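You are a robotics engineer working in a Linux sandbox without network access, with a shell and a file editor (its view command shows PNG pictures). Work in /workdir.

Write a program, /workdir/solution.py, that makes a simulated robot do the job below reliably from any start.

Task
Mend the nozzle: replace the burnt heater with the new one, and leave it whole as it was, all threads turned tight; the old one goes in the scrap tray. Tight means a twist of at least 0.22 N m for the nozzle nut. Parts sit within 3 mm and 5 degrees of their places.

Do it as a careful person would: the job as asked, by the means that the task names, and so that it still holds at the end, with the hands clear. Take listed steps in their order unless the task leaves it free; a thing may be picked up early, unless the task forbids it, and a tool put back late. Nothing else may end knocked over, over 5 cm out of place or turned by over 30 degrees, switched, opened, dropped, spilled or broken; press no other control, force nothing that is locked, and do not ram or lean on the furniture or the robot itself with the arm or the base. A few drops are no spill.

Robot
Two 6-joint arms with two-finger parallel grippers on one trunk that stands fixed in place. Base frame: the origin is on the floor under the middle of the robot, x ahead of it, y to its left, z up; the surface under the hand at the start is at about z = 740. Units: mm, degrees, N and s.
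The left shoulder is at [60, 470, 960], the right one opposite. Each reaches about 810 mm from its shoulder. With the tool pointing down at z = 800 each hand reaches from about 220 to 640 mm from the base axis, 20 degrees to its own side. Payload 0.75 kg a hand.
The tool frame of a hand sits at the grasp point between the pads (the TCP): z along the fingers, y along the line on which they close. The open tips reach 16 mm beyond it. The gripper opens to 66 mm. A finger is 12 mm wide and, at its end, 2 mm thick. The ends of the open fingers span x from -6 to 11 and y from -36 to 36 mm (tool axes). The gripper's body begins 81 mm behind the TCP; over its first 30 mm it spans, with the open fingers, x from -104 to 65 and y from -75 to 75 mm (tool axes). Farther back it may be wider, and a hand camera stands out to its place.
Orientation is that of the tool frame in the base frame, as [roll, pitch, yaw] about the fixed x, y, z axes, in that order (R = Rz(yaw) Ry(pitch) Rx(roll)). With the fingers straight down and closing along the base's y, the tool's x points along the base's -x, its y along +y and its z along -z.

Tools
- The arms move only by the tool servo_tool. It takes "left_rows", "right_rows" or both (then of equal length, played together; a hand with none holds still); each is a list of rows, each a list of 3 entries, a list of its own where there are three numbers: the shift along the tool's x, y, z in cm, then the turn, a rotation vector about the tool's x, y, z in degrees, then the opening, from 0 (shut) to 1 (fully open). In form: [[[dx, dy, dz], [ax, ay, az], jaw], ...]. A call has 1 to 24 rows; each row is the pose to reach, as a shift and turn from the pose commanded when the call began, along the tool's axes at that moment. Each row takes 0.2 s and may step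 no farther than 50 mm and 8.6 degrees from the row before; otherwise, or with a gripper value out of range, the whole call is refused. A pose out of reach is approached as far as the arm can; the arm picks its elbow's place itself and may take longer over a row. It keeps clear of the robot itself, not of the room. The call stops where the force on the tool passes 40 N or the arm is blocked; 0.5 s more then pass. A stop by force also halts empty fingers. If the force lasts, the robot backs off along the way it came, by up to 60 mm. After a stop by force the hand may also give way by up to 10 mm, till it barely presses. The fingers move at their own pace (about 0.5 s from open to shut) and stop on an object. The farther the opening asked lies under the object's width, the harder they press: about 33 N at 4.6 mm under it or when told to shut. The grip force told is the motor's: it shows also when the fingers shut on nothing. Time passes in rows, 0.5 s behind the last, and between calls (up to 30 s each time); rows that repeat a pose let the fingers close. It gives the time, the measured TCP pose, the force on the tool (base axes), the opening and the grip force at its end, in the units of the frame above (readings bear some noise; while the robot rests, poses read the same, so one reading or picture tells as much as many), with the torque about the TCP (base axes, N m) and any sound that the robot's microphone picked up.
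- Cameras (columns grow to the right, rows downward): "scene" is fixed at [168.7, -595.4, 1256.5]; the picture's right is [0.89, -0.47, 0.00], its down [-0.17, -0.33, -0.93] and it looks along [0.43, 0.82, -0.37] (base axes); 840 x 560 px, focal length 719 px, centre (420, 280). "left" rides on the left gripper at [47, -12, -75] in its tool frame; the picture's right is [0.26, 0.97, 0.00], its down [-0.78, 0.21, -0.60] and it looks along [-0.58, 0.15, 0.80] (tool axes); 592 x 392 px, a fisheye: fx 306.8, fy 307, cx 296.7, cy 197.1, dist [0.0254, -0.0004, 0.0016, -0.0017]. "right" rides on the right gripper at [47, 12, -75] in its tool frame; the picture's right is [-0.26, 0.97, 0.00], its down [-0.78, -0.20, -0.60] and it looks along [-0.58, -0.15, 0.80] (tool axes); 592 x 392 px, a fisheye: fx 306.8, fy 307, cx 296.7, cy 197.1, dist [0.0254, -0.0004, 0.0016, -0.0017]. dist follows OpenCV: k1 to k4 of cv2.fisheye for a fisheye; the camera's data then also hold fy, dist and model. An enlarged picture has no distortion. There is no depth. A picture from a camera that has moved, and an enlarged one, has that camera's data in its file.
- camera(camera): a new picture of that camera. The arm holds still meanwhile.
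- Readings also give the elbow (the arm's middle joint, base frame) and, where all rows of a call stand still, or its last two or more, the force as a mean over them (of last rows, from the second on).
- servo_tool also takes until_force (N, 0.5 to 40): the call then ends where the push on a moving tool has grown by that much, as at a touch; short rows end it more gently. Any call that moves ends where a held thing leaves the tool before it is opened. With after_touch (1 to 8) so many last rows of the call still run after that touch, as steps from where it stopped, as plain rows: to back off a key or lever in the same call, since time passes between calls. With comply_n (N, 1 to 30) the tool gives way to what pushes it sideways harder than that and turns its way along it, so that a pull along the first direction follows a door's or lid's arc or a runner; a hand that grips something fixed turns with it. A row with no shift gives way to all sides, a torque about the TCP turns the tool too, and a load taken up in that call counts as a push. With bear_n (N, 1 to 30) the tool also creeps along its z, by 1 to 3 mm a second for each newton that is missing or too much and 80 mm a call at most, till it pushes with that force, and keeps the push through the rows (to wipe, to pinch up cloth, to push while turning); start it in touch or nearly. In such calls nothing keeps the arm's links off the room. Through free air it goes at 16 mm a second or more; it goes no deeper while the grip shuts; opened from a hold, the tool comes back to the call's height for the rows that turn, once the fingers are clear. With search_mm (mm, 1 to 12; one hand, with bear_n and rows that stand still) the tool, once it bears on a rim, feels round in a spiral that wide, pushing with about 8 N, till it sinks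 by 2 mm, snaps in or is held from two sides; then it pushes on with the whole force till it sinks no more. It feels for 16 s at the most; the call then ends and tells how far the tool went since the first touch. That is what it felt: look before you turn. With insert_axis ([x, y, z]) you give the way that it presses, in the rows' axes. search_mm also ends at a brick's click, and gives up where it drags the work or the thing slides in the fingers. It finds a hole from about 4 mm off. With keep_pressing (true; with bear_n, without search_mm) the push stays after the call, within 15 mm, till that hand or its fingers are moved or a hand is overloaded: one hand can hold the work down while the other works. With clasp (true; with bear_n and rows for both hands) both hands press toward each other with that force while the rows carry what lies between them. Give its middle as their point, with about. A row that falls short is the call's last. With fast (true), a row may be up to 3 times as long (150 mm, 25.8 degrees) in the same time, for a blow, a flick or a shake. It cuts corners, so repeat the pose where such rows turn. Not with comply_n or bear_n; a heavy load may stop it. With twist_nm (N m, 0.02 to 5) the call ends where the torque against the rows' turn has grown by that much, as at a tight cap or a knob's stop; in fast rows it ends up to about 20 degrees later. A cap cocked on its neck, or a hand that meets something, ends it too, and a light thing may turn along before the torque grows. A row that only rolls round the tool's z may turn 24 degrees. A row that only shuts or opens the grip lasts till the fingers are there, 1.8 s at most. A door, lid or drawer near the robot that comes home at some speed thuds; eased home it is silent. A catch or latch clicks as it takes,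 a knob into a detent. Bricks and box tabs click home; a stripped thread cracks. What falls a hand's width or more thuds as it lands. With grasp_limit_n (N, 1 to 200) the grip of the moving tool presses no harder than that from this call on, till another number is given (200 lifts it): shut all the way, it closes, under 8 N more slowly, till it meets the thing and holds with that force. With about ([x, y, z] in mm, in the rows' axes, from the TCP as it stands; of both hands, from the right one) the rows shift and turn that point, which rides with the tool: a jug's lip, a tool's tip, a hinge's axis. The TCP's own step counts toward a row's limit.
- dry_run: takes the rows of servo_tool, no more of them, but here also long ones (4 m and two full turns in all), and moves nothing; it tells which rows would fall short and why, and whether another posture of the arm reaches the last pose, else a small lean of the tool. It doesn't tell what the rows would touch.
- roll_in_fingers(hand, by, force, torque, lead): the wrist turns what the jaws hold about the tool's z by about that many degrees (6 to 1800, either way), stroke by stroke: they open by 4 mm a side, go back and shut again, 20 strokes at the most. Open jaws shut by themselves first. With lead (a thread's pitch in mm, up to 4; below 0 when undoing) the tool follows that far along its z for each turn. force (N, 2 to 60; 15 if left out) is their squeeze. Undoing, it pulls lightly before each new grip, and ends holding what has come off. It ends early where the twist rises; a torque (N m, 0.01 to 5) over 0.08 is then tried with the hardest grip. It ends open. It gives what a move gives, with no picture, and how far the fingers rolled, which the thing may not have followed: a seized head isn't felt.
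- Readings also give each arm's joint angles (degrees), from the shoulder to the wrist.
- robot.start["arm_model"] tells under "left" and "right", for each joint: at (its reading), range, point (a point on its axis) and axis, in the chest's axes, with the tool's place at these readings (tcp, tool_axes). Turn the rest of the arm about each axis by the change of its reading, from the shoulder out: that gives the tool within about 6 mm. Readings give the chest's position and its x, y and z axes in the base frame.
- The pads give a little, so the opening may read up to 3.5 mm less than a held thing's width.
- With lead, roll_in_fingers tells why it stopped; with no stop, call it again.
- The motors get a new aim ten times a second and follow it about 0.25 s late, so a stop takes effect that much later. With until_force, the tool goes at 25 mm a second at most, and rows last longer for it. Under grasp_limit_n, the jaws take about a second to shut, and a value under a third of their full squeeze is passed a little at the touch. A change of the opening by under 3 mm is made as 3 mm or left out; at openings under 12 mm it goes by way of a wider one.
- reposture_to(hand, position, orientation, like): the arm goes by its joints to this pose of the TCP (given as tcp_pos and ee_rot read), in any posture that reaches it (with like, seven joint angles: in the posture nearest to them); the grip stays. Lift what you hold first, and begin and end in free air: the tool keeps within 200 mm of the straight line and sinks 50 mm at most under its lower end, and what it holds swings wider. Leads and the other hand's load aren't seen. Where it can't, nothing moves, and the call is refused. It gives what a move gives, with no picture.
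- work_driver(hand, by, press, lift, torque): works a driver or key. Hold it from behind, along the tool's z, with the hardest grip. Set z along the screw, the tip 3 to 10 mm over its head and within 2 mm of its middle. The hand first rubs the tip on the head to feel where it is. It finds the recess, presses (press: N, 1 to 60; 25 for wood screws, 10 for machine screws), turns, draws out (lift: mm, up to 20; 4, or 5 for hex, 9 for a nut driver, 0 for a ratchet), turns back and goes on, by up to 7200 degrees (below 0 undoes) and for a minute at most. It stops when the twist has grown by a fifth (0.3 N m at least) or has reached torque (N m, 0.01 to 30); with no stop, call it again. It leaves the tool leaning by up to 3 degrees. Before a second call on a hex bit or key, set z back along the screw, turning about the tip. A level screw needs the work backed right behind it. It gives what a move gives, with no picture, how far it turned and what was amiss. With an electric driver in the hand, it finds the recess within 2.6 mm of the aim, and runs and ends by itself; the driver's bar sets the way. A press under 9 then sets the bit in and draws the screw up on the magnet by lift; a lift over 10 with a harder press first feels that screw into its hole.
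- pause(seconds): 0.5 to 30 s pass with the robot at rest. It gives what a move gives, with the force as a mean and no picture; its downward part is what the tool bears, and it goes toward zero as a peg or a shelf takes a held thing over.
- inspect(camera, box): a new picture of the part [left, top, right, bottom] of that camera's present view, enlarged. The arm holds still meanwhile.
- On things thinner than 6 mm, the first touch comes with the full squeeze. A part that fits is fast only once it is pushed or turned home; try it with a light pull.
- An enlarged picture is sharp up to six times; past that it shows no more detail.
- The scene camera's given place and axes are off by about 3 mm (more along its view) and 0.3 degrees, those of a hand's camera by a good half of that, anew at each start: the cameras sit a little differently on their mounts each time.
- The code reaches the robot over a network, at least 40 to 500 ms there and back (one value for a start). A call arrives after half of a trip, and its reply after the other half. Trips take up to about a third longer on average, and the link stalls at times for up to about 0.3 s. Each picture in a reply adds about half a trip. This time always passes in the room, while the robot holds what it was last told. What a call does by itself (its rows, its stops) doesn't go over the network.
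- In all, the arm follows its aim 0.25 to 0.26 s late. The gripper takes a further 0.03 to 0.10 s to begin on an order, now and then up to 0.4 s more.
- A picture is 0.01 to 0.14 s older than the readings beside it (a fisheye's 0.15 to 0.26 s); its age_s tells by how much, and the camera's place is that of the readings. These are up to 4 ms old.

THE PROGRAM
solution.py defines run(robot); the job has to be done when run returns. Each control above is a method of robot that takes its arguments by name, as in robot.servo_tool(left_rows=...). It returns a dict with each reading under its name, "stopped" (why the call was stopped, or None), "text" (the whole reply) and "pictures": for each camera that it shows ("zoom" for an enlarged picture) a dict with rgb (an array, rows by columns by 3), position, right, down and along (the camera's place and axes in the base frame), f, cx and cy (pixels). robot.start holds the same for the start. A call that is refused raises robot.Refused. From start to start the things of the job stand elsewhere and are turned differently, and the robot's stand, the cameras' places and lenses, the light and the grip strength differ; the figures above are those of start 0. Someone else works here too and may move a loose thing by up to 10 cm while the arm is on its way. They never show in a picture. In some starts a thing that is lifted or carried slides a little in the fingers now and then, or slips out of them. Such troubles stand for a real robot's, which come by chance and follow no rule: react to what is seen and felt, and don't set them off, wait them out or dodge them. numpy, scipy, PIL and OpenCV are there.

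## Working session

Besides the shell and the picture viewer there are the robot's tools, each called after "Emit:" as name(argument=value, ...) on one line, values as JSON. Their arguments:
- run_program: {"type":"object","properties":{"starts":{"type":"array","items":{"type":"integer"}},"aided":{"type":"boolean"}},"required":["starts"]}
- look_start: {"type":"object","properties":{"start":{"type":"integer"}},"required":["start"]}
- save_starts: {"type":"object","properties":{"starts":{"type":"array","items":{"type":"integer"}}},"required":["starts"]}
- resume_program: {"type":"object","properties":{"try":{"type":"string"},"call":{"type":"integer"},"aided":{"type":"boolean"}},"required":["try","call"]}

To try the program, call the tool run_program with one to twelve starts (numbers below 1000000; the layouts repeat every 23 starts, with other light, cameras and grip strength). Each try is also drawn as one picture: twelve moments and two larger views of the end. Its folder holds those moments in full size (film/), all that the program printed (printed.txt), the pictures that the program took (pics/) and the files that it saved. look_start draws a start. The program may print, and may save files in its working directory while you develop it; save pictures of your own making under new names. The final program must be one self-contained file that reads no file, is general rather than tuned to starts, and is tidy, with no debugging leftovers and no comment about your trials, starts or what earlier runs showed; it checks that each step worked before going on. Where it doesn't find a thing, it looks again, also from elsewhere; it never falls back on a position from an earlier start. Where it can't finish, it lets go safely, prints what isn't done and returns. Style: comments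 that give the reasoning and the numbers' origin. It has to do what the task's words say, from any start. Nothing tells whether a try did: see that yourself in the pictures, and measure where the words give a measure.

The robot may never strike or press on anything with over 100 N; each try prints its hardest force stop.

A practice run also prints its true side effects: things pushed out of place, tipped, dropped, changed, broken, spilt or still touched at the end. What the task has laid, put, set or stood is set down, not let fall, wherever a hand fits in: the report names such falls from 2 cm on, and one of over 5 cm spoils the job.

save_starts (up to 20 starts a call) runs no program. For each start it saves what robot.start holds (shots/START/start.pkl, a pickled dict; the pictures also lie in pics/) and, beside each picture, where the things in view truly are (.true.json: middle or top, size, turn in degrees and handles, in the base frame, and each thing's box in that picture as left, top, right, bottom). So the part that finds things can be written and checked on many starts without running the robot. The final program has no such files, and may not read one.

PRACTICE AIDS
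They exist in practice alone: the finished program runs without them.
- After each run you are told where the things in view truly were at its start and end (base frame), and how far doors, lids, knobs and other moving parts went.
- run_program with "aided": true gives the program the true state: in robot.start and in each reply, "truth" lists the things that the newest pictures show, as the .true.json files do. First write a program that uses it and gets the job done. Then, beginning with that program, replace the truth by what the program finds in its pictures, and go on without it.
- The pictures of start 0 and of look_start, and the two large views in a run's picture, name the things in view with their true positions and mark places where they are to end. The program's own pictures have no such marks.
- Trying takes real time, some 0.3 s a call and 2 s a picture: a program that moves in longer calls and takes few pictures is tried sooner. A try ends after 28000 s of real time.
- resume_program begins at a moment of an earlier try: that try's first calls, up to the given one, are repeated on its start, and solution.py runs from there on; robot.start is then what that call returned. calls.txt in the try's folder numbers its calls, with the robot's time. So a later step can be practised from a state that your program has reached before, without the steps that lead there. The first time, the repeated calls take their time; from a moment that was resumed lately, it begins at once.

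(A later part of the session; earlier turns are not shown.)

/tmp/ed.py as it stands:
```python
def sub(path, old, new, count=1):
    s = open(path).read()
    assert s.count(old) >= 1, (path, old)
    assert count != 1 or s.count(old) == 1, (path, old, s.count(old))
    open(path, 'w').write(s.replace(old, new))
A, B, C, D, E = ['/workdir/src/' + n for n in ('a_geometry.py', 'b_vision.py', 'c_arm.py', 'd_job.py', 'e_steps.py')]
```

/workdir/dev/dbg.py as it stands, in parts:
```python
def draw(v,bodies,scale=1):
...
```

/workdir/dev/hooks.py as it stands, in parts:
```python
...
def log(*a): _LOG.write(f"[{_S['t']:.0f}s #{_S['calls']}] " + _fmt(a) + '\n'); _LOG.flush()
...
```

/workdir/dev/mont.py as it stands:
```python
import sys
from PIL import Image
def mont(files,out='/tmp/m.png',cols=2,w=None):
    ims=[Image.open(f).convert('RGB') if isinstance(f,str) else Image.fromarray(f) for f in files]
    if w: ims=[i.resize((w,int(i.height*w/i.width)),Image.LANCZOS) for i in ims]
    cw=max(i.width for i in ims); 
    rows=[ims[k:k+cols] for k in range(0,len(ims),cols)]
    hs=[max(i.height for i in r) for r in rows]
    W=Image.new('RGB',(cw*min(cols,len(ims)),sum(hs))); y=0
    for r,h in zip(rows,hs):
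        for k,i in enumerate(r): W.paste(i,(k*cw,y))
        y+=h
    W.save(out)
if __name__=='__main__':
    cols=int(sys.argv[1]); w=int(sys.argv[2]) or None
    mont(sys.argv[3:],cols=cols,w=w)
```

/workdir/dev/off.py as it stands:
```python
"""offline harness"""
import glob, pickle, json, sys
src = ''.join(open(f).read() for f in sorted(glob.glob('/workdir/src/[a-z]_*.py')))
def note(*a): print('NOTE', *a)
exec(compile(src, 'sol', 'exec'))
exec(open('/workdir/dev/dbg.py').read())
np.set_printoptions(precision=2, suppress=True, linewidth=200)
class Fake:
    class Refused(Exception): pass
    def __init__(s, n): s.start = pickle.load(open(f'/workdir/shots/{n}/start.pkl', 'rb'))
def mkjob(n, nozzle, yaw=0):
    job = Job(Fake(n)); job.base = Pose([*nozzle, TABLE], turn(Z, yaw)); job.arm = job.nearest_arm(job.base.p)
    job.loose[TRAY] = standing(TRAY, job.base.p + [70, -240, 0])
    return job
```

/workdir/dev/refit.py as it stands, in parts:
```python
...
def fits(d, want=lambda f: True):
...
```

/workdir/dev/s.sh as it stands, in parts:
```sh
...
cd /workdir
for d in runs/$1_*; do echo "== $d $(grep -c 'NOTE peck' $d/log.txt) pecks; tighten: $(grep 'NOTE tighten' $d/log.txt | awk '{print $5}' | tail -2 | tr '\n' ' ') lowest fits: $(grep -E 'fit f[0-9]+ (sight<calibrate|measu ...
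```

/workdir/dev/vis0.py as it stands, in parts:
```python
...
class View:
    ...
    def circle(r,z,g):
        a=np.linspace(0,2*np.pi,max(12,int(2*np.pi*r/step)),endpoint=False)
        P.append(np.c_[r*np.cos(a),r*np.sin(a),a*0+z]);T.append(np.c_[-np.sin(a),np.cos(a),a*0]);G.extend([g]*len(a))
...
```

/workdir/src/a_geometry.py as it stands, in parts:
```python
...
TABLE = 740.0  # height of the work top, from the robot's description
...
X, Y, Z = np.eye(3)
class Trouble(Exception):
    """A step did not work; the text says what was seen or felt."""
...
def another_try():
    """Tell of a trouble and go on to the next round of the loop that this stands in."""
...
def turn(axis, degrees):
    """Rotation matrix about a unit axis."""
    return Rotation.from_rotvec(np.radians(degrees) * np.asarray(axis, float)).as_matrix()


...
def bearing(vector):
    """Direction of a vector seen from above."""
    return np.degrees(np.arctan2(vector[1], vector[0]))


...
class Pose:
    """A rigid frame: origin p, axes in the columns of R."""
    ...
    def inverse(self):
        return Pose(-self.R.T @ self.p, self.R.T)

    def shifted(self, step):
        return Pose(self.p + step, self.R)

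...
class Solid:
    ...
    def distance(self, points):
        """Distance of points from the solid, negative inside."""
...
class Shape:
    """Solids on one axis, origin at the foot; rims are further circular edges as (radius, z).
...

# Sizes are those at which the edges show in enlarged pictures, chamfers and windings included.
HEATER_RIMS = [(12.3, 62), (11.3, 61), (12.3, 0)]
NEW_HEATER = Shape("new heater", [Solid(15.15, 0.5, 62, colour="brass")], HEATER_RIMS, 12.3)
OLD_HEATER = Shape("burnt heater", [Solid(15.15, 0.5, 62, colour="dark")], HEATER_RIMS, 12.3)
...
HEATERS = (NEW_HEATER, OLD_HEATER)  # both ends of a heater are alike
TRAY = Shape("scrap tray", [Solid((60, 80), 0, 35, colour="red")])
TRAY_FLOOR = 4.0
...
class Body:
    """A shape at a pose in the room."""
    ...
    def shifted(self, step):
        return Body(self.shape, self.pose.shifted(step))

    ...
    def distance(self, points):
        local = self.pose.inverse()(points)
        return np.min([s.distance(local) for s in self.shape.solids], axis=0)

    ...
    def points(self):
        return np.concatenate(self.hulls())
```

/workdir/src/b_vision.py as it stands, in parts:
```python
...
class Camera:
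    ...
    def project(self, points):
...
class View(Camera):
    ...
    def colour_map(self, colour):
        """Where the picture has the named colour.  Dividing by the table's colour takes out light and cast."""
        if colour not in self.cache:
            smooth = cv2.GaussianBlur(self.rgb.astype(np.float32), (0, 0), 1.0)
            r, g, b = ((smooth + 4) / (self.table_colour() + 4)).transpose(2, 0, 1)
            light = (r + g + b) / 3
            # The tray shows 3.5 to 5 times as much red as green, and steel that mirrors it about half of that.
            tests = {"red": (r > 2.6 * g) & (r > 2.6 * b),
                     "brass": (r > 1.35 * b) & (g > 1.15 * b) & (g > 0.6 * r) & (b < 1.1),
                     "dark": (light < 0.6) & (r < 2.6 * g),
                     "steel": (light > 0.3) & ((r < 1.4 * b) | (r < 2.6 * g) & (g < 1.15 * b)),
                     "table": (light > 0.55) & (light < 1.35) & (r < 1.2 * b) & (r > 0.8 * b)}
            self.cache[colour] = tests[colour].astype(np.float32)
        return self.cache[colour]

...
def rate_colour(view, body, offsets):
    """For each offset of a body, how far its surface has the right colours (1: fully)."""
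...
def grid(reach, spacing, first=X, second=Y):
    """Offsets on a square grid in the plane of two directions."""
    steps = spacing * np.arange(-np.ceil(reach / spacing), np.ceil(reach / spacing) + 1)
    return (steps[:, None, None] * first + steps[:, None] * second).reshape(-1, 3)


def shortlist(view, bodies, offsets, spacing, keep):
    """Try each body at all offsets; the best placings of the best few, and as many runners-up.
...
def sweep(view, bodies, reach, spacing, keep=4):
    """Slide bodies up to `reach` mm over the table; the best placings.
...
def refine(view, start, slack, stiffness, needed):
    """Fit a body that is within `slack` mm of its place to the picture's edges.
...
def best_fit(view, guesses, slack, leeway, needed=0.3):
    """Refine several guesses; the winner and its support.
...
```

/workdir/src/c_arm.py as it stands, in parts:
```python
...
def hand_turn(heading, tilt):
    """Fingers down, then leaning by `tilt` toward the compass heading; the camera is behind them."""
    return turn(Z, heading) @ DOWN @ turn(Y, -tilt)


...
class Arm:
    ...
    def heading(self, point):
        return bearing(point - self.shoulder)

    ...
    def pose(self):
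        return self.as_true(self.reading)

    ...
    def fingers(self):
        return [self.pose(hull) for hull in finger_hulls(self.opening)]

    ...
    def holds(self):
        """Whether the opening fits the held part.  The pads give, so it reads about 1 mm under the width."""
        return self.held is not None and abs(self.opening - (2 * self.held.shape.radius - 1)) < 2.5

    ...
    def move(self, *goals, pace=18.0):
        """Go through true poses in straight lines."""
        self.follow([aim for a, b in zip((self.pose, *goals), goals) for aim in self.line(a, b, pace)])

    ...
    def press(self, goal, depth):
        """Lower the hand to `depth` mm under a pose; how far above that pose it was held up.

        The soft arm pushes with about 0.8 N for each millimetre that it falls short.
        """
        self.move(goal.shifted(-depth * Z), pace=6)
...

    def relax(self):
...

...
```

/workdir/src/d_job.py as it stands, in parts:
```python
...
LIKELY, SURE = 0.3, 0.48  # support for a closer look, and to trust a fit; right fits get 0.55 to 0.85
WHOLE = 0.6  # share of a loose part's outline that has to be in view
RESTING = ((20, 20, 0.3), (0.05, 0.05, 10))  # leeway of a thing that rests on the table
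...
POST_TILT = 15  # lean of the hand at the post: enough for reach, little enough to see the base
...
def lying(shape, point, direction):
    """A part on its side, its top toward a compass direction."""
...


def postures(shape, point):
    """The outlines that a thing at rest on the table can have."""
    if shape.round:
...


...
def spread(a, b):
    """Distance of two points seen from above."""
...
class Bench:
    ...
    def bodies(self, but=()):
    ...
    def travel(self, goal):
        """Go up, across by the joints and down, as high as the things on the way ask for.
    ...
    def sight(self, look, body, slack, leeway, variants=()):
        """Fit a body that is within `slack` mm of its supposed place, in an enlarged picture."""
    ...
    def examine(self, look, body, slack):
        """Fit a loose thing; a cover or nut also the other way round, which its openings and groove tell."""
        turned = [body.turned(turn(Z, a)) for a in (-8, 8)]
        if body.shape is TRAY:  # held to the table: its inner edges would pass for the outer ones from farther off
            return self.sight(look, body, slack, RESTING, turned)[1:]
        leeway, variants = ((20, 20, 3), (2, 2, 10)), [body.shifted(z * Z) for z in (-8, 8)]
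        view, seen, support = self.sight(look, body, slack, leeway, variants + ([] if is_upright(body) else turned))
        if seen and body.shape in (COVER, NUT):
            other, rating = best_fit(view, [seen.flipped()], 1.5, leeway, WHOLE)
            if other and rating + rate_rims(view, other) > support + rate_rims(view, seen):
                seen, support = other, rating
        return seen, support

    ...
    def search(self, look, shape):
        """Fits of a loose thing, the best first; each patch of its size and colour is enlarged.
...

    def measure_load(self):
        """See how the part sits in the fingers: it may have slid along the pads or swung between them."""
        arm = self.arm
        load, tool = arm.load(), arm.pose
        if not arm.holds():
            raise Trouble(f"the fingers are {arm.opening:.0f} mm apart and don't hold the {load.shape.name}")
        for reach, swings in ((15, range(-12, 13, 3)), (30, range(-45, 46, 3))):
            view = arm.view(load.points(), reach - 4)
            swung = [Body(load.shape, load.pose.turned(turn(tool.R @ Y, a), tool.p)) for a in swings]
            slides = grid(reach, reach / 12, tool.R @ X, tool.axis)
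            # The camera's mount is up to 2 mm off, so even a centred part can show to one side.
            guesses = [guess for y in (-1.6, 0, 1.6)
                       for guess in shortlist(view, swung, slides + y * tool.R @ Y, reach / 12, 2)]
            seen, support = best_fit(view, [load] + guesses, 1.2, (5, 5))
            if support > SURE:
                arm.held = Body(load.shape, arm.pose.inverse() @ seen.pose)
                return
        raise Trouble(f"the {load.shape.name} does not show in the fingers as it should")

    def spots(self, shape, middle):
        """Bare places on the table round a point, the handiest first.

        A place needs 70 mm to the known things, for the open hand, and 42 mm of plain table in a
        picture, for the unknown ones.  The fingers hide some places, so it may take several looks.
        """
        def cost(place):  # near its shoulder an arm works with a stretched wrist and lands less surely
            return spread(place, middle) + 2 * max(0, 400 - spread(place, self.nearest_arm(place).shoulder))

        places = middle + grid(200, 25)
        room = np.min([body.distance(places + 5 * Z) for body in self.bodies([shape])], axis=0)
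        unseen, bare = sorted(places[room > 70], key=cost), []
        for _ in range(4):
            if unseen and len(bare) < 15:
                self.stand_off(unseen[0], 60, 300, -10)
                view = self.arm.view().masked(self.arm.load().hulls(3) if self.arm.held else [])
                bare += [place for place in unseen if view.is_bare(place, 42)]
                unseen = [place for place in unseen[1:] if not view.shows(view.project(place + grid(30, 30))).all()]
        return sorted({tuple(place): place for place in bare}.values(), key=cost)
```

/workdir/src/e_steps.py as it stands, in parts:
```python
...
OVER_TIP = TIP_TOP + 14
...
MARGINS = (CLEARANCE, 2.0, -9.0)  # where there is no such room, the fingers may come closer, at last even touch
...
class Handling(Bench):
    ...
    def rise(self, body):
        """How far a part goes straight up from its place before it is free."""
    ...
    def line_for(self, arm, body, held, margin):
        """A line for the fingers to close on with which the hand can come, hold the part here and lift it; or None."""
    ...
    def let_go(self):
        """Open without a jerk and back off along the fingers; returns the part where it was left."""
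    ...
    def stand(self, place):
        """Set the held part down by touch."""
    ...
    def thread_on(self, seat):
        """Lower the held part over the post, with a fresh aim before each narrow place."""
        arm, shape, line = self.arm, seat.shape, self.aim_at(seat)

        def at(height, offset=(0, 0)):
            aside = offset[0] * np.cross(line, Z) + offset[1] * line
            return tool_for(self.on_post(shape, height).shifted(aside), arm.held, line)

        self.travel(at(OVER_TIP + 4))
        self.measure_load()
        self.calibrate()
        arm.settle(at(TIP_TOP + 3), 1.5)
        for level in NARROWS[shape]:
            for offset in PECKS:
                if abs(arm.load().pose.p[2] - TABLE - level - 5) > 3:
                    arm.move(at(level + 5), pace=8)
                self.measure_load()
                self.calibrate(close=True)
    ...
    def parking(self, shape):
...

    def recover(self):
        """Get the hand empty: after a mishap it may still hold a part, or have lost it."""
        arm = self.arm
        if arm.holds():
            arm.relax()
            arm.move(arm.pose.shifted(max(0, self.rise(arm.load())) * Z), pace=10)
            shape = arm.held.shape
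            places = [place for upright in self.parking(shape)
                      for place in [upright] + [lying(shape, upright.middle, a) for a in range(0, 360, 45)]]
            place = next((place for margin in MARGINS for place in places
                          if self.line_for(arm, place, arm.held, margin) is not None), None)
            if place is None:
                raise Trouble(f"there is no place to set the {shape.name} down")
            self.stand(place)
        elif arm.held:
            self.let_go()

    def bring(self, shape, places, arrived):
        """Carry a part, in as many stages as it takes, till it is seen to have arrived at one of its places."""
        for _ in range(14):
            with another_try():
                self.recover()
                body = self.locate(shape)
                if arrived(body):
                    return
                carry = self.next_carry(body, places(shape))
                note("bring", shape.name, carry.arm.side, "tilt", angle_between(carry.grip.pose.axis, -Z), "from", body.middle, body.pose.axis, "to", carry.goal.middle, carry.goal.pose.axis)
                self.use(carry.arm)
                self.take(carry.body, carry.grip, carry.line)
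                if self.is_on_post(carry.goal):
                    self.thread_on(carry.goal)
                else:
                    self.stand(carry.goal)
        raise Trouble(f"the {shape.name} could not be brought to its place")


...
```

View /tmp/m.png

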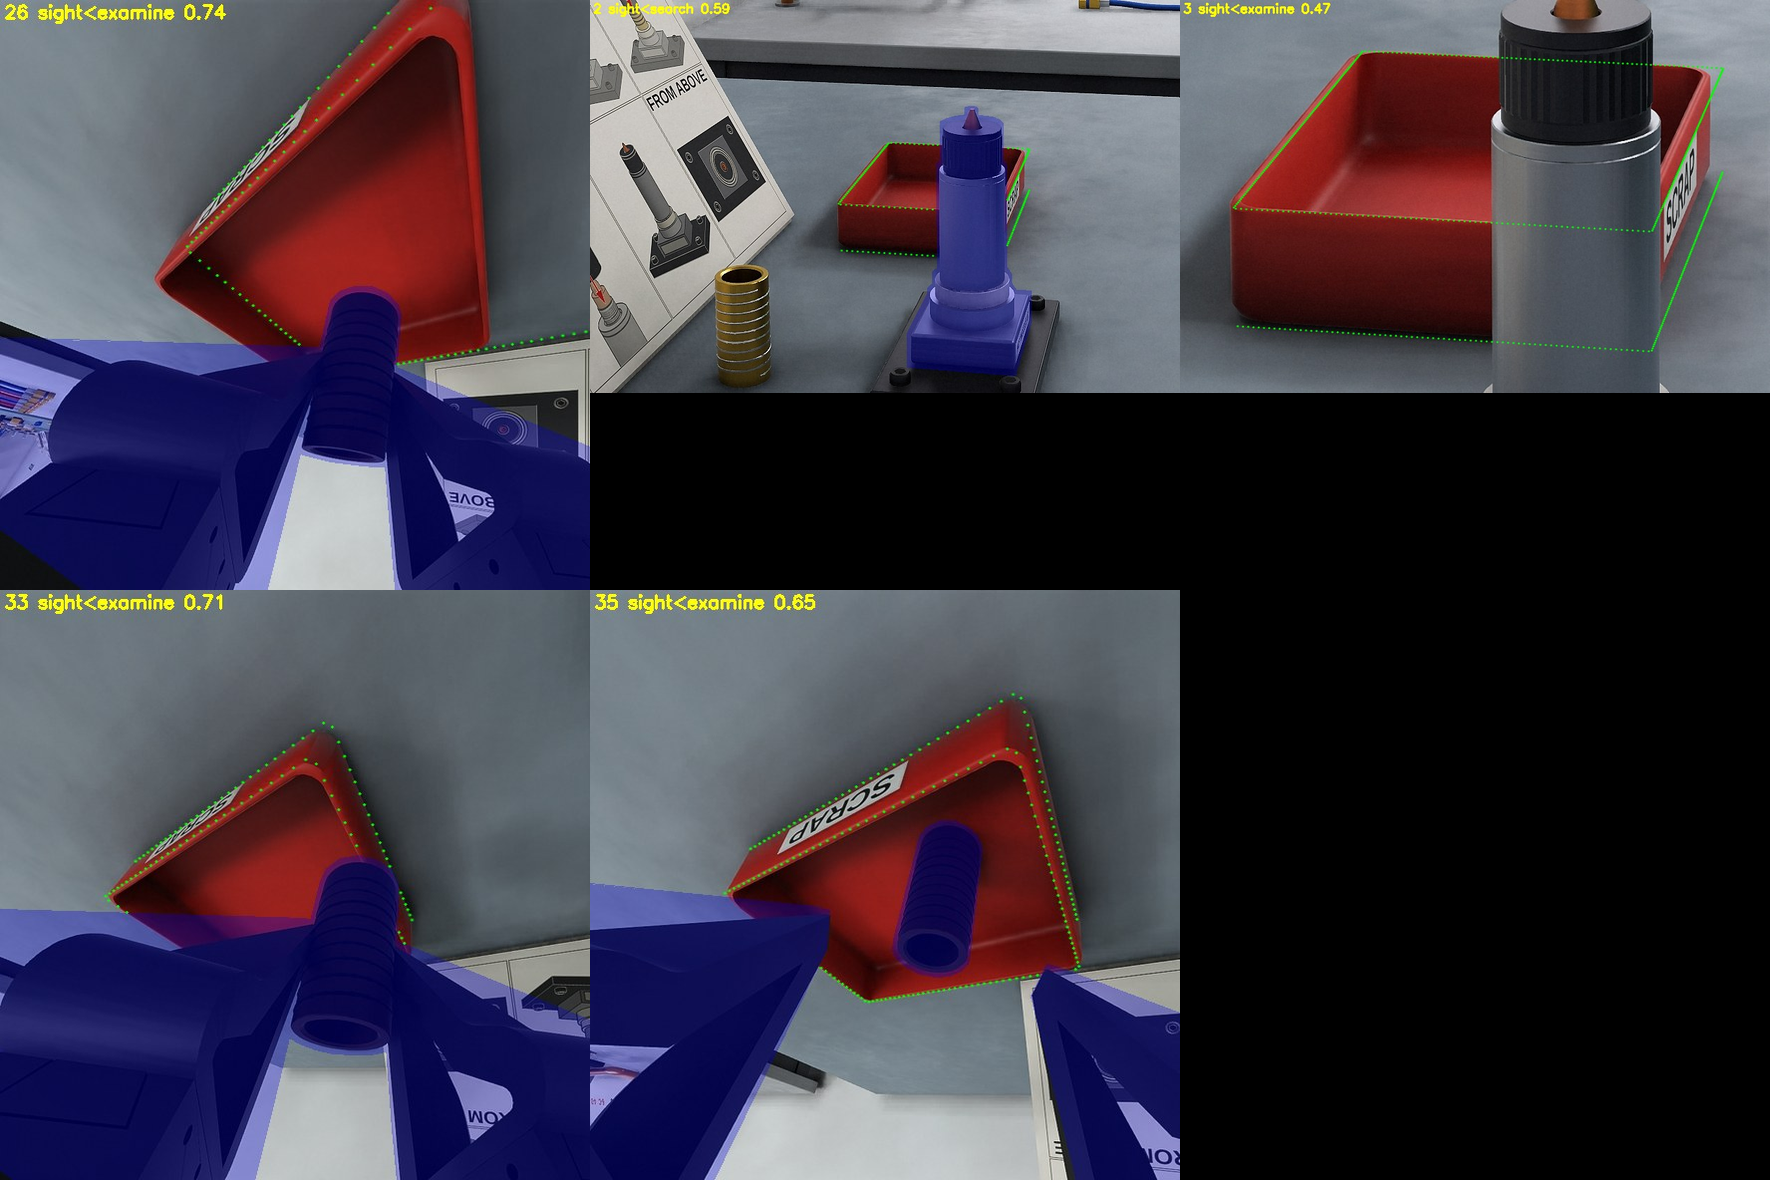

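```bash
cd /workdir; cat dev/refit.py; python - <<'EOF'
exec(open('/tmp/ed.py').read())
sub(A, '''

# Sizes are those at which''', '''

class Tray(Shape):
    """Its long straight edges let a fit slide, so it is also asked that the red ends at each wall."""

    def swatches(self, eye):
        box, outside = self.solids[0], []
        for out, along in ((X, Y), (-X, Y), (Y, X), (-Y, X)):
            wall = box.half @ np.abs(out[:2])
            height = box.low if eye @ out > wall else box.high  # where the sight line passes clear of the wall
            outside.append(("not red", (wall + 10) * out + np.outer(range(-40, 41, 20), along) + height * Z))
        return super().swatches(eye) + outside


# Sizes are those at which''')
sub(A, 'TRAY = Shape("scrap tray"', 'TRAY = Tray("scrap tray"')
sub(B, '''            tests = {"red": (r > 2.6 * g) & (r > 2.6 * b),
''', '''            red = (r > 2.6 * g) & (r > 2.6 * b)
            tests = {"red": red,
                     "not red": ~red,
''')
EOF
cat > /tmp/t16.py <<'EOF'
exec(open('/workdir/dev/refit.py').read())
for d in sys.argv[1:]:
    out = []
    for p, f, view, shape in fits(d, lambda f: f['shape'] == 'scrap tray'):
        old = Body(TRAY, Pose(*f['result'][:2]))
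        new, s = best_fit(view, [Body(TRAY, Pose(*g)) for g in f['guesses']], f['slack'], f['leeway'], f['needed'])
        out.append(f"{f['who'][6:9]} {f['result'][2]:.2f}>{s:.2f} d{0 if new is None else spread(new.middle, old.middle):.0f}")
    print(d[5:], ' | '.join(out))
EOF
python /tmp/t16.py runs/020_* runs/021_*
```

```text
"""load the saved fits of a run"""
exec(open('/workdir/dev/off.py').read())
import hashlib, os
SHAPES = {s.name: s for s in (NUT, COVER, OLD_HEATER, NEW_HEATER, TRAY)}
def fits(d, want=lambda f: True):
    idx = d + '/md5.pkl'
    if not os.path.exists(idx):
        from PIL import Image
        pickle.dump({hashlib.md5(np.ascontiguousarray(np.asarray(Image.open(p))[..., :3]).tobytes()).hexdigest(): p for p in glob.glob(d + '/pics/*.png')}, open(idx, 'wb'))
    pics = pickle.load(open(idx, 'rb'))
    for p in sorted(glob.glob(d + '/f*.pkl')):
        f = pickle.load(open(p, 'rb'))
        if not want(f) or f['md5'] not in pics: continue
        view = View(loadpic(pics[f['md5']][:-4])); view.pose = Pose(*f['pose']); view.blind = cv2.imdecode(f['blind'], 0)
        shape = SHAPES.get(f['shape'])
        if shape is None:
            solids = []
            for v in f['solids']:
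                s = Solid(1, 0, 1); vars(s).update(v); solids.append(s)
            shape = Shape(f['shape'], solids)
        yield p, f, view, shape
020_start100 sea 0.62>0.62 d0 | exa 0.62>0.62 d0 | exa 0.48>0.55 d24 | exa 0.68>0.68 d0
020_start101 sea 0.65>0.65 d0 | exa 0.72>0.72 d0 | exa 0.61>0.61 d0 | exa 0.71>0.71 d0
020_start102 sea 0.65>0.65 d0 | exa 0.64>0.64 d0 | exa 0.70>0.61 d0 | exa 0.67>0.67 d0
020_start103 sea 0.43>0.60 d28 | exa 0.44>0.15 d1 | exa 0.67>0.51 d0 | exa 0.52>0.33 d0
020_start104 sea 0.71>0.63 d7 | exa 0.46>0.46 d0 | exa 0.71>0.71 d0 | exa 0.74>0.74 d0
020_start105 sea 0.71>0.71 d0 | exa 0.61>0.61 d0 | exa 0.70>0.70 d0 | exa 0.73>0.73 d0
020_start106 sea 0.64>0.64 d0 | exa 0.48>0.48 d0 | exa 0.72>0.63 d0 | exa 0.75>0.75 d0
020_start107 sea 0.67>0.67 d0 | exa 0.44>0.44 d0 | exa 0.73>0.63 d0 | exa 0.74>0.74 d0
020_start108 sea 0.46>0.62 d27 | exa 0.38>0.14 d0 | exa 0.65>0.65 d0 | exa 0.57>0.57 d0
020_start109 sea 0.58>0.58 d0 | exa 0.67>0.67 d0 | exa 0.76>0.55 d12 | exa 0.64>0.50 d7
020_start110 sea 0.61>0.61 d0 | exa 0.60>0.60 d0 | exa 0.81>0.81 d0 | exa 0.61>0.61 d0
020_start111 sea 0.74>0.65 d0 | exa 0.55>0.55 d0 | exa 0.61>0.47 d0 | exa 0.60>0.60 d0
021_start115 sea 0.59>0.59 d0 | exa 0.47>0.47 d0 | exa 0.74>0.80 d43 | exa 0.71>0.54 d0 | exa 0.65>0.65 d0
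021_start116 sea 0.75>0.75 d0 | exa 0.55>0.55 d0 | exa 0.66>0.56 d10 | exa 0.72>0.72 d0
021_start117 sea 0.69>0.69 d0 | exa 0.64>0.64 d0 | exa 0.71>0.61 d1 | exa 0.71>0.71 d0
021_start118 sea 0.62>0.62 d0 | exa 0.59>0.59 d0 | exa 0.64>0.67 d2 | exa 0.69>0.69 d0
021_start119 sea 0.61>0.61 d0 | exa 0.60>0.60 d0 | exa 0.68>0.67 d6 | exa 0.59>0.53 d15
021_start120 sea 0.70>0.70 d0 | exa 0.55>0.55 d0 | exa 0.76>0.67 d0 | exa 0.74>0.74 d0
021_start121 sea 0.39>0.60 d28 | exa 0.37>0.13 d0 | exa 0.62>0.59 d15 | exa 0.74>0.74 d0
021_start122 sea 0.62>0.62 d0 | exa 0.65>0.65 d0 | exa 0.69>0.60 d0 | exa 0.67>0.67 d0
021_start125 sea 0.38>0.36 d39 | exa 0.38>0.13 d5 | exa 0.58>0.42 d1 | exa 0.53>0.31 d56
021_start132 sea 0.39>0.67 d30 | exa 0.27>0.15 d0 | sea 0.41>0.67 d29 | exa 0.26>0.14 d3 | sea 0.63>0.63 d0 | exa 0.59>0.59 d0 | exa 0.71>0.63 d0 | exa 0.72>0.72 d0
021_start145 sea 0.71>0.71 d0 | exa 0.65>0.65 d0 | exa 0.68>0.60 d0 | exa 0.72>0.72 d0
021_start148 sea 0.49>0.49 d0 | exa 0.55>0.55 d0 | exa 0.68>0.68 d0 | exa 0.67>0.67 d0
```

```bash
cd /workdir; cat > /tmp/t16.py <<'EOF'
exec(open('/workdir/dev/refit.py').read())
import re
from PIL import Image
k = 0
for d in sys.argv[1:]:
    out = []
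    m = re.search(r'bring new heater .* to \[([^\]]*823[^\]]*)\]', open(d + '/log.txt').read())
    true = np.array(m[1].split(), float) + [70, -240, 0]
    for n, (p, f, view, shape) in enumerate(fits(d, lambda f: f['shape'] == 'scrap tray')):
        old = Body(TRAY, Pose(*f['result'][:2])); body = Body(TRAY, Pose(*f['guesses'][0]))
        if 'search' in f['who']: continue
        turned = [body.turned(turn(Z, a)) for a in (-8, 8)]
        guesses = [body] + sweep(view, [body, *turned], 25, 4, 3)
        new, s = best_fit(view, guesses, f['slack'], f['leeway'], f['needed'])
        e = spread(new.middle, true)
        out.append(f"{f['result'][2]:.2f} e{spread(old.middle, true):.0f} > {s:.2f} e{e:.0f}")
        if e > 14:
            im = draw(view, [new]); cv2.putText(im, f"{d[-3:]} {s:.2f} e{e:.0f}", (4, 38), 0, 1.2, (255, 255, 0), 2); Image.fromarray(im).save(f'/tmp/tr{k:02d}.jpg'); k += 1
    print(d[5:], ' | '.join(out))
EOF
rm -f /tmp/tr*.jpg; python /tmp/t16.py runs/020_* runs/021_*; ls /tmp/tr*.jpg | wc -l; python dev/mont.py 4 440 $(ls /tmp/tr*.jpg | head -12)
```

```text
020_start100 0.62 e9 > 0.62 e9 | 0.48 e22 > 0.55 e5 | 0.68 e8 > 0.68 e8
020_start101 0.72 e44 > 0.72 e44 | 0.61 e3 > 0.60 e3 | 0.71 e2 > 0.71 e2
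020_start102 0.64 e3 > 0.64 e3 | 0.70 e4 > 0.61 e4 | 0.67 e6 > 0.67 e6
020_start103 0.44 e23 > 0.19 e24 | 0.67 e24 > 0.51 e24 | 0.52 e23 > 0.33 e19
020_start104 0.46 e15 > 0.46 e15 | 0.71 e7 > 0.71 e7 | 0.74 e9 > 0.74 e9
020_start105 0.61 e24 > 0.61 e24 | 0.70 e1 > 0.70 e1 | 0.73 e1 > 0.69 e2
020_start106 0.48 e5 > 0.48 e5 | 0.72 e4 > 0.63 e4 | 0.75 e3 > 0.75 e3
020_start107 0.44 e3 > 0.46 e8 | 0.73 e3 > 0.63 e3 | 0.74 e3 > 0.74 e3
020_start108 0.38 e21 > 0.64 e18 | 0.65 e8 > 0.65 e8 | 0.57 e12 > 0.57 e12
020_start109 0.67 e27 > 0.67 e27 | 0.76 e7 > 0.55 e7 | 0.64 e13 > 0.51 e8
020_start110 0.60 e5 > 0.60 e5 | 0.81 e3 > 0.81 e3 | 0.61 e3 > 0.61 e3
020_start111 0.55 e23 > 0.55 e23 | 0.61 e4 > 0.47 e4 | 0.60 e6 > 0.60 e6
021_start115 0.47 e9 > 0.47 e9 | 0.74 e43 > 0.80 e1 | 0.71 e3 > 0.54 e3 | 0.65 e5 > 0.65 e5
021_start116 0.55 e32 > 0.55 e32 | 0.66 e11 > 0.19 e12 | 0.72 e5 > 0.72 e5
021_start117 0.64 e2 > 0.64 e2 | 0.71 e6 > 0.61 e5 | 0.71 e7 > 0.70 e4
021_start118 0.59 e11 > 0.67 e24 | 0.64 e3 > 0.65 e2 | 0.69 e5 > 0.69 e5
021_start119 0.60 e17 > 0.60 e17 | 0.68 e3 > 0.67 e3 | 0.59 e17 > 0.53 e4
021_start120 0.55 e10 > 0.55 e10 | 0.76 e2 > 0.67 e2 | 0.74 e3 > 0.74 e3
021_start121 0.37 e28 > 0.55 e8 | 0.62 e15 > 0.59 e1 | 0.74 e3 > 0.74 e3
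021_start122 0.65 e4 > 0.65 e4 | 0.69 e7 > 0.60 e7 | 0.67 e5 > 0.67 e5
021_start125 0.38 e9 > 0.13 e12 | 0.58 e40 > 0.42 e39 | 0.53 e24 > 0.31 e41
021_start132 0.27 e48 > 0.26 e23 | 0.26 e34 > 0.26 e17 | 0.59 e20 > 0.59 e20 | 0.71 e4 > 0.63 e4 | 0.72 e4 > 0.72 e4
021_start145 0.65 e5 > 0.65 e5 | 0.68 e4 > 0.60 e4 | 0.72 e5 > 0.72 e5
021_start148 0.55 e10 > 0.55 e10 | 0.68 e3 > 0.68 e3 | 0.67 e5 > 0.67 e5
17
```

View /tmp/m.png

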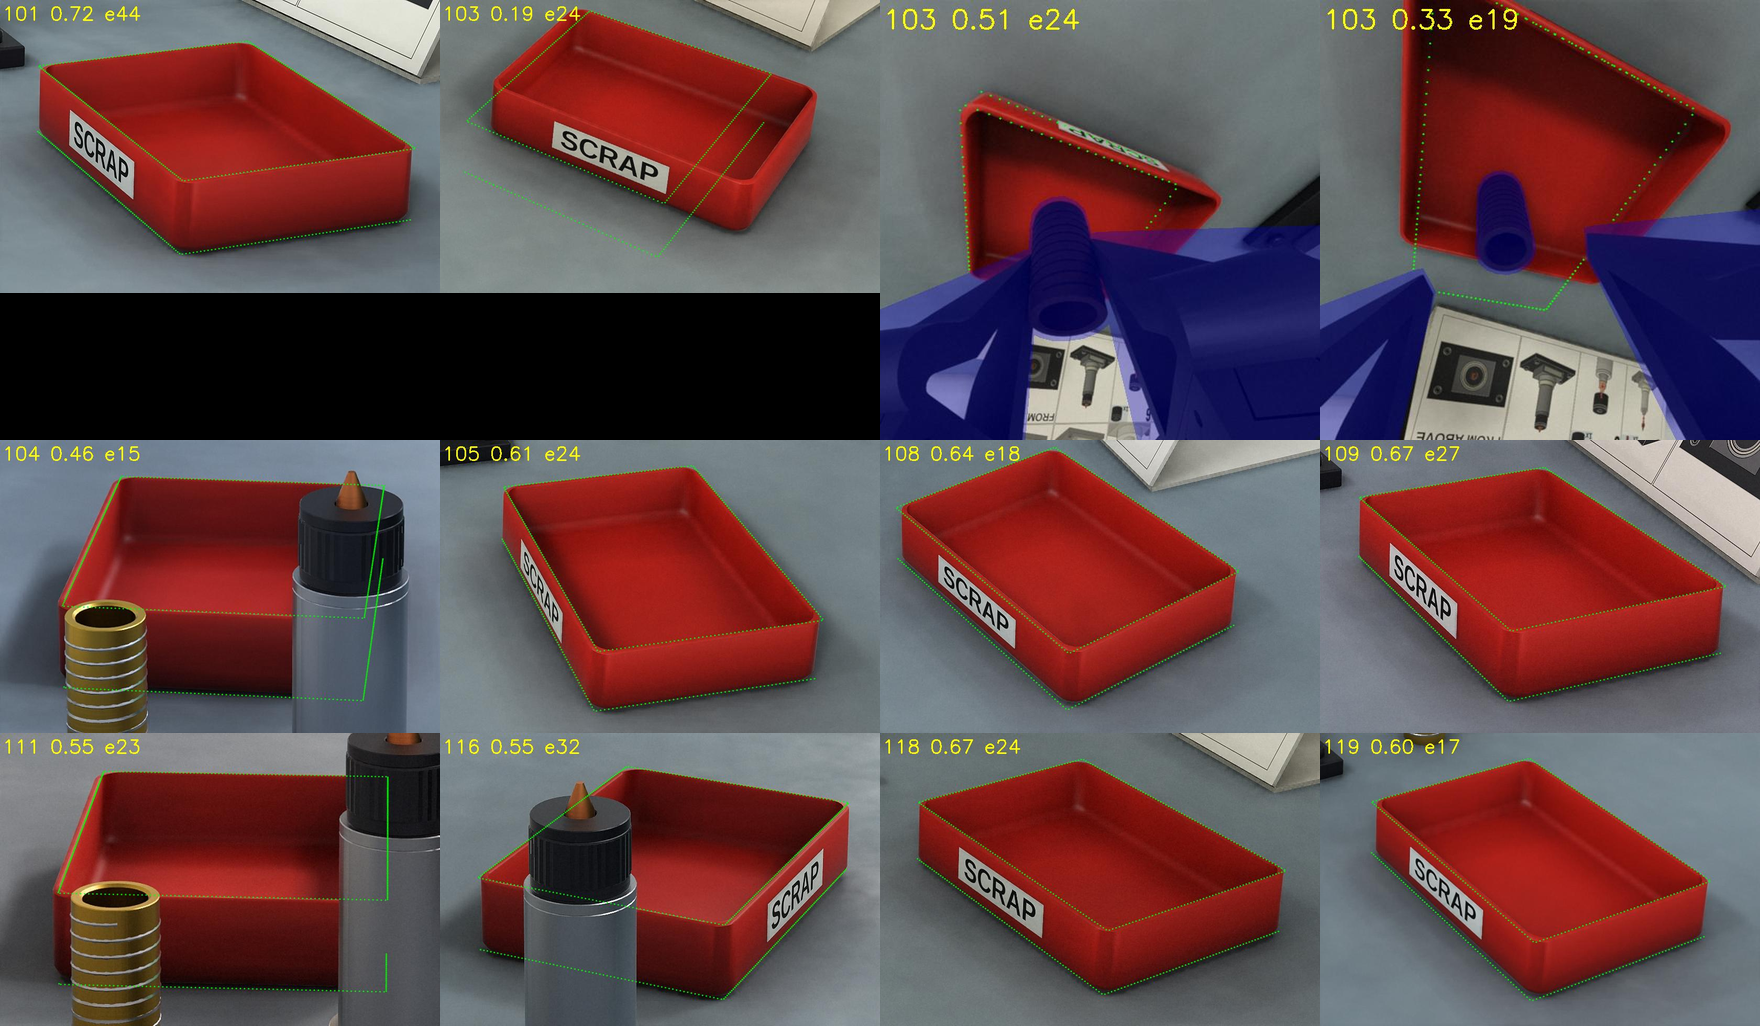

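```bash
cd /workdir; cat > /tmp/t17.py <<'EOF'
exec(open('/workdir/dev/refit.py').read())
from PIL import Image
for d in sys.argv[1:]:
    out = []
    for n, (p, f, view, shape) in enumerate(fits(d, lambda f: f['shape'] == 'scrap tray' and 'search' in f['who'])):
        old = Body(TRAY, Pose(*f['result'][:2])); body = Body(TRAY, Pose(*f['guesses'][0]))
        first, *others = postures(TRAY, body.middle)
        slack = max(0.1 * np.linalg.norm(body.middle - view.pose.p), 48)
        guesses = [first] + sweep(view, [first, *others], slack, 4, 3 + len(others) // 4)
        new, s = best_fit(view, guesses, f['slack'], f['leeway'], f['needed'])
        out.append(f"{f['result'][2]:.2f} yaw {(bearing(old.pose.R @ X) + 90) % 180 - 90:.0f} > {s:.2f} yaw {(bearing(new.pose.R @ X) + 90) % 180 - 90:.0f}")
    print(d[5:], ' | '.join(out))
d = 'runs/021_start116'
p, f, view, shape = list(fits(d, lambda f: f['shape'] == 'scrap tray'))[2]
body = Body(TRAY, Pose(*f['guesses'][0])); turned = [body.turned(turn(Z, a)) for a in (-8, 8)]
guesses = [body] + sweep(view, [body, *turned], 25, 4, 3)
for g in guesses:
    r = refine(view, g, 4, 1 / np.r_[RESTING[0], np.radians(RESTING[1])] ** 2, 0.3)
    print(g.middle, bearing(g.pose.R @ X), rate_colour(view, g, np.zeros((1, 3))), r[0].middle, r[1], rate_colour(view, r[0], np.zeros((1, 3))))
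new, s = best_fit(view, guesses, f['slack'], f['leeway'], f['needed'])
im = draw(view, [new])
for c, pts in TRAY.swatches(new.pose.inverse()(view.pose.p)):
    for q in view.project(new.pose(pts)): cv2.circle(im, tuple(int(v) for v in q), 5, (255, 255, 0), -1)
Image.fromarray(im).save('/tmp/m.png')
EOF
python /tmp/t17.py runs/020_* runs/021_*
```

```text
020_start100 0.62 yaw 0 > 0.62 yaw 0
020_start101 0.65 yaw -0 > 0.65 yaw -0
020_start102 0.65 yaw -0 > 0.65 yaw -0
020_start103 0.43 yaw 89 > 0.60 yaw -0
020_start104 0.71 yaw 0 > 0.63 yaw -0
020_start105 0.71 yaw 0 > 0.71 yaw 0
020_start106 0.64 yaw -0 > 0.64 yaw -0
020_start107 0.67 yaw 0 > 0.67 yaw 0
020_start108 0.46 yaw -0 > 0.37 yaw -0
020_start109 0.58 yaw 0 > 0.58 yaw 0
020_start110 0.61 yaw -0 > 0.62 yaw -0
020_start111 0.74 yaw 0 > 0.65 yaw 0
021_start115 0.59 yaw 0 > 0.59 yaw 0
021_start116 0.75 yaw 0 > 0.75 yaw 0
021_start117 0.69 yaw 0 > 0.69 yaw 0
021_start118 0.62 yaw 0 > 0.62 yaw 0
021_start119 0.61 yaw -0 > 0.61 yaw -0
021_start120 0.70 yaw 0 > 0.70 yaw 0
021_start121 0.39 yaw -0 > 0.60 yaw 0
021_start122 0.62 yaw 0 > 0.62 yaw 0
021_start125 0.38 yaw 90 > 0.36 yaw -0
021_start132 0.39 yaw 90 > 0.67 yaw 0 | 0.41 yaw -90 > 0.67 yaw 1 | 0.63 yaw -1 > 0.63 yaw -1
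021_start145 0.71 yaw 1 > 0.71 yaw 1
021_start148 0.49 yaw 0 > 0.49 yaw 0
[ 569.18 -167.47  749.83] 0.12428844651278911 [0.13] [ 568.48 -166.59  750.11] 0.01356519616232989 [0.13]
[ 557.18 -131.47  749.83] 0.12428844651278911 [0.88] [ 557.17 -130.36  751.31] 0.1878298106618606 [0.31]
[ 553.18 -131.47  749.83] 0.12428844651278911 [0.86] [ 554.72 -130.11  750.92] 0.19004119648824835 [0.31]
[ 553.18 -135.47  749.83] -7.8757115534872115 [0.88] [ 554.   -134.69  750.14] 0.15995027652133964 [0.86]
[ 537.18 -131.47  749.83] 0.12428844651278911 [0.88] [ 535.86 -131.14  750.58] 0.1498677537680713 [0.48]
[ 521.18 -135.47  749.83] 8.124288446512791 [0.77] [ 529.07 -133.54  750.03] 0.1605395689693132 [0.67]
[ 541.18 -135.47  749.83] 8.124288446512791 [0.88] [ 538.23 -135.34  750.  ] 0.10314039127502404 [0.75]
```

View /tmp/m.png

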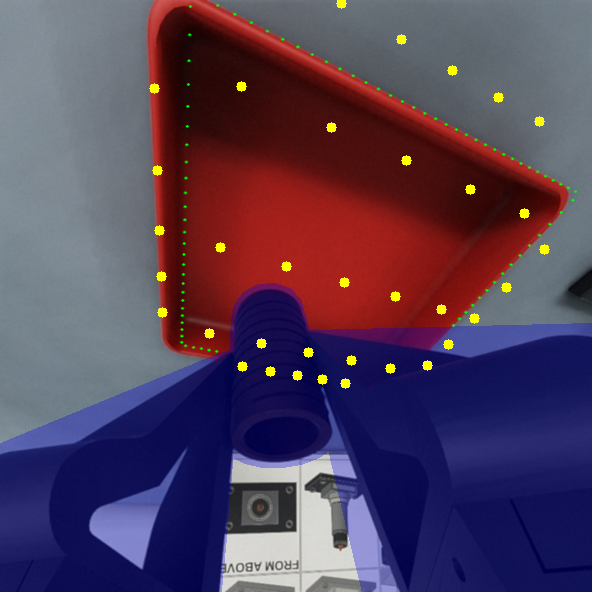

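```bash
cd /workdir; python - <<'EOF'
exec(open('/tmp/ed.py').read())
sub(D, '''            return self.sight(look, body, slack, RESTING, turned)[1:]
''', '''            down = (TABLE - body.pose.p[2]) * Z
            return self.sight(look, body.shifted(down), 25, RESTING, [other.shifted(down) for other in turned])[1:]
''')
EOF
sed -i "s/body = Body(TRAY, Pose(\*f\['guesses'\]\[0\]))$/body = Body(TRAY, Pose(*f['guesses'][0])); body = body.shifted((TABLE - body.pose.p[2]) * Z)/" /tmp/t16.py; rm -f /tmp/tr*.jpg; python /tmp/t16.py runs/020_* runs/021_*
```

```text
020_start100 0.62 e9 > 0.63 e7 | 0.48 e22 > 0.65 e2 | 0.68 e8 > 0.73 e5
020_start101 0.72 e44 > 0.54 e22 | 0.61 e3 > 0.80 e4 | 0.71 e2 > 0.71 e3
020_start102 0.64 e3 > 0.64 e3 | 0.70 e4 > 0.61 e4 | 0.67 e6 > 0.69 e7
020_start103 0.44 e23 > 0.15 e23 | 0.67 e24 > 0.51 e24 | 0.52 e23 > 0.31 e25
020_start104 0.46 e15 > 0.49 e5 | 0.71 e7 > 0.71 e7 | 0.74 e9 > 0.63 e11
020_start105 0.61 e24 > 0.59 e22 | 0.70 e1 > 0.82 e1 | 0.73 e1 > 0.73 e1
020_start106 0.48 e5 > 0.48 e7 | 0.72 e4 > 0.63 e4 | 0.75 e3 > 0.75 e2
020_start107 0.44 e3 > 0.46 e8 | 0.73 e3 > 0.64 e3 | 0.74 e3 > 0.75 e3
020_start108 0.38 e21 > 0.64 e18 | 0.65 e8 > 0.72 e9 | 0.57 e12 > 0.54 e15
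020_start109 0.67 e27 > 0.67 e27 | 0.76 e7 > 0.71 e4 | 0.64 e13 > 0.75 e4
020_start110 0.60 e5 > 0.60 e5 | 0.81 e3 > 0.81 e3 | 0.61 e3 > 0.62 e3
020_start111 0.55 e23 > 0.57 e11 | 0.61 e4 > 0.45 e5 | 0.60 e6 > 0.61 e6
021_start115 0.47 e9 > 0.47 e8 | 0.74 e43 > 0.79 e1 | 0.71 e3 > 0.54 e4 | 0.65 e5 > 0.66 e4
021_start116 0.55 e32 > 0.45 e13 | 0.66 e11 > 0.69 e3 | 0.72 e5 > 0.71 e5
021_start117 0.64 e2 > 0.64 e3 | 0.71 e6 > 0.69 e3 | 0.71 e7 > 0.73 e2
021_start118 0.59 e11 > 0.66 e23 | 0.64 e3 > 0.76 e5 | 0.69 e5 > 0.67 e6
021_start119 0.60 e17 > 0.59 e16 | 0.68 e3 > 0.77 e3 | 0.59 e17 > 0.67 e2
021_start120 0.55 e10 > 0.55 e11 | 0.76 e2 > 0.67 e2 | 0.74 e3 > 0.75 e3
021_start121 0.37 e28 > 0.55 e8 | 0.62 e15 > 0.61 e2 | 0.74 e3 > 0.74 e3
021_start122 0.65 e4 > 0.65 e4 | 0.69 e7 > 0.68 e4 | 0.67 e5 > 0.76 e2
021_start125 0.38 e9 > 0.13 e46 | 0.58 e40 > 0.39 e39 | 0.53 e24 > 0.38 e30
021_start132 0.27 e48 > 0.26 e23 | 0.26 e34 > 0.26 e15 | 0.59 e20 > 0.60 e20 | 0.71 e4 > 0.63 e4 | 0.72 e4 > 0.72 e4
021_start145 0.65 e5 > 0.65 e5 | 0.68 e4 > 0.67 e0 | 0.72 e5 > 0.76 e3
021_start148 0.55 e10 > 0.55 e10 | 0.68 e3 > 0.69 e3 | 0.67 e5 > 0.65 e5
```

```bash
cd /workdir; python - <<'EOF'
exec(open('/tmp/ed.py').read())
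s = open(D).read()
a, b = s.index('    def measure_load(self):'), s.index('    def spots(self, shape, middle):')
s = s[:a] + '''    def fit_load(self, view, bodies, swings, reach):
        """Fit the held part, trying poses swung between the pads by these angles and slid by up to `reach` mm."""
        tool, spacing = self.arm.pose, 1.25 if len(bodies) == 1 else 2.5
        swung = [Body(body.shape, body.pose.turned(turn(tool.R @ Y, a), tool.p)) for body in bodies for a in swings]
        slides = grid(reach, spacing, tool.R @ X, tool.axis)
        # The camera's mount is up to 2 mm off, so even a centred part can show to one side.
        guesses = [guess for y in (-1.6, 0, 1.6) for guess in shortlist(view, swung, slides + y * tool.R @ Y, spacing, 2)]
        return best_fit(view, bodies[:1] + guesses, 1.2, (5, 5), WHOLE - 0.05)  # the fingers hide a little more

    def measure_load(self):
        """See how the part sits in the fingers.

        If it isn't near where it was, every way in which the pads can still hold it is tried in the whole picture.
        """
        arm, load = self.arm, self.arm.load()
        if not arm.holds():
            raise Trouble(f"the fingers are {arm.opening:.0f} mm apart and don't hold the {load.shape.name}")
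        seen, support = self.fit_load(arm.view(load.points(), 11), [load], range(-12, 13, 3), 15)
        if support < SURE:
            centred = load.shifted(arm.pose.p - load.middle)
            slid = [centred.shifted(share * load.shape.height * load.pose.axis) for share in np.linspace(-0.6, 0.6, 5)]
            rough = self.fit_load(arm.view(), slid, range(-60, 61, 5), 15)[0] or load
            seen, support = self.fit_load(arm.view(rough.points(), 11), [rough], range(-12, 13, 3), 15)
        if support < SURE:
            raise Trouble(f"the {load.shape.name} does not show in the fingers as it should")
        arm.held = Body(load.shape, arm.pose.inverse() @ seen.pose)

''' + s[b:]
s = s.replace('''    def fit_load(self, view, bodies, swings, reach):
        """Fit the held part, trying poses swung between the pads by these angles and slid by up to `reach` mm."""
        tool, spacing = self.arm.pose, 1.25 if len(bodies) == 1 else 2.5
''', '''    def fit_load(self, view, bodies, swings=range(-12, 13, 3), spacing=1.25):
        """Fit the held part, trying these poses swung between the pads and slid along them by up to 15 mm."""
        tool = self.arm.pose
''').replace("slides = grid(reach, spacing, tool.R @ X, tool.axis)", "slides = grid(15, spacing, tool.R @ X, tool.axis)")
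s = s.replace("[load], range(-12, 13, 3), 15)", "[load])").replace("[rough], range(-12, 13, 3), 15)", "[rough])").replace("range(-60, 61, 5), 15)[0]", "range(-60, 61, 5), 2.5)[0]")
s = s.replace('''        guesses = [guess for y in (-1.6, 0, 1.6) for guess in shortlist(view, swung, slides + y * tool.R @ Y, spacing, 2)]
''', '''        guesses = [guess for y in (-1.6, 0, 1.6)
                   for guess in shortlist(view, swung, slides + y * tool.R @ Y, spacing, 2)]
''')
open(D, 'w').write(s)

s = open(E).read()
a, b = s.index('    def recover(self):'), s.index('    def bring(self, shape, places, arrived):')
s = s[:a] + '''    def set_aside(self, uprights):
        """Set the held part down at one of these places, standing or lying as its seat in the fingers allows."""
        arm, shape = self.arm, self.arm.held.shape
        self.measure_load()
        places = [place for upright in uprights
                  for place in [upright] + [lying(shape, upright.middle, a) for a in range(0, 360, 45)]]
        for margin, place in itertools.product(MARGINS, places):
            if self.line_for(arm, place, arm.held, margin) is not None:
                return self.stand(place)
        raise Trouble(f"the hand can't set the {shape.name} down as it holds it")

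    def lower_by_touch(self, spot):
        """Lower the held part, however it hangs, till it or the fingers meet the table."""
        tool = Pose(spot, hand_turn(self.arm.heading(spot), POST_TILT))
        self.travel(tool.shifted(120 * Z))
        for height in range(100, 11, -8):  # from the cover held by its very end down to the bare fingers
            if self.arm.press(tool.shifted(height * Z), 0) > 7:
                return

    def recover(self):
        """Get the hand empty: after a mishap it may still hold a part, or have lost it."""
        arm = self.arm
        if arm.holds():
            arm.relax()
            arm.move(arm.pose.shifted(max(0, self.rise(arm.load())) * Z), pace=10)
            places = self.parking(arm.held.shape)
            if not places:
                raise Trouble(f"there is no place to set the {arm.held.shape.name} down")
            with another_try():
                self.set_aside(places)
            if arm.holds():
                self.lower_by_touch(places[0].pose.p)
        if arm.held:
            self.let_go()

''' + s[b:]
open(E, 'w').write(s)
sub(E, '''        self.travel(at(OVER_TIP + 4))
''', '''        if arm.held.distance(5 * Z[None])[0] > 0:  # under 11 mm of the fingers' length is left on it
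            raise Trouble(f"the {shape.name} has slid to the fingers' ends")
        self.travel(at(OVER_TIP + 4))
''')
EOF
ls dev; head -50 dev/e8.py
```

```text
build.sh
bundle.py
dbg.py
e1.py
e10.py
e11.py
e12.py
e2.py
e3.py
e4.py
e5.py
e6.py
e7.py
e8.py
e9.py
hooks.py
kin.py
l.sh
lagfit.py
lib0.py
lib1.py
mont.py
off.py
refit.py
s.sh
slides.py
vis0.py


def _run(robot):
    job = Job(robot); job.survey(); arm = job.at_nut()
    def tell(tag):
        r = robot.servo_tool(**{arm.side + '_rows': [[[0, 0, 0], [0, 0, 0], arm.jaw]] * 2}); t = arm.twist; arm.note(r)
        note(tag, 'twist', t, arm.twist, 'q', arm.joints(arm.reading)[5], 'cmd', arm.joints(arm.command)[5], 'op', arm.opening, r[arm.side + '_gripper_force'], arm.pose.p - job.base.p, r[arm.side + '_ft_force'])
    def truth():
        r = robot.camera(camera=arm.side); note([(t['name'], t.get('centre'), t.get('yaw')) for t in r['truth']['things'] if 'nut' in t['name']] if isinstance(r['truth'], dict) else [(t['name'], t.get('centre'), t.get('yaw')) for t in r['truth'] if 'nut' in t['name']])
    def loosen(n):
        arm.set_jaw(0, grasp_limit_n=200); tell('grip')
        for k in range(n): arm.roll(-1.5); tell('loosen')
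        truth()
    job.wind_to(arm, 150); loosen(14)
    arm.roll(-279, -1.2); truth()
    for force in (8, 8, 12):
        job.wind_to(arm, -150); arm.set_jaw(0, grasp_limit_n=force); tell('light')
        for k in range(4): arm.roll(50, 0.2); tell('run')
        truth()
    job.wind_to(arm, -60); arm.set_jaw(0, grasp_limit_n=200); tell('grip')
    for k in range(40):
        arm.roll(2); tell('tighten')
        if k % 8 == 7: truth()
    job.wind_to(arm, 60); loosen(20)
    job.wind_to(arm, 0); arm.move(arm.pose.shifted(50 * Z))
```

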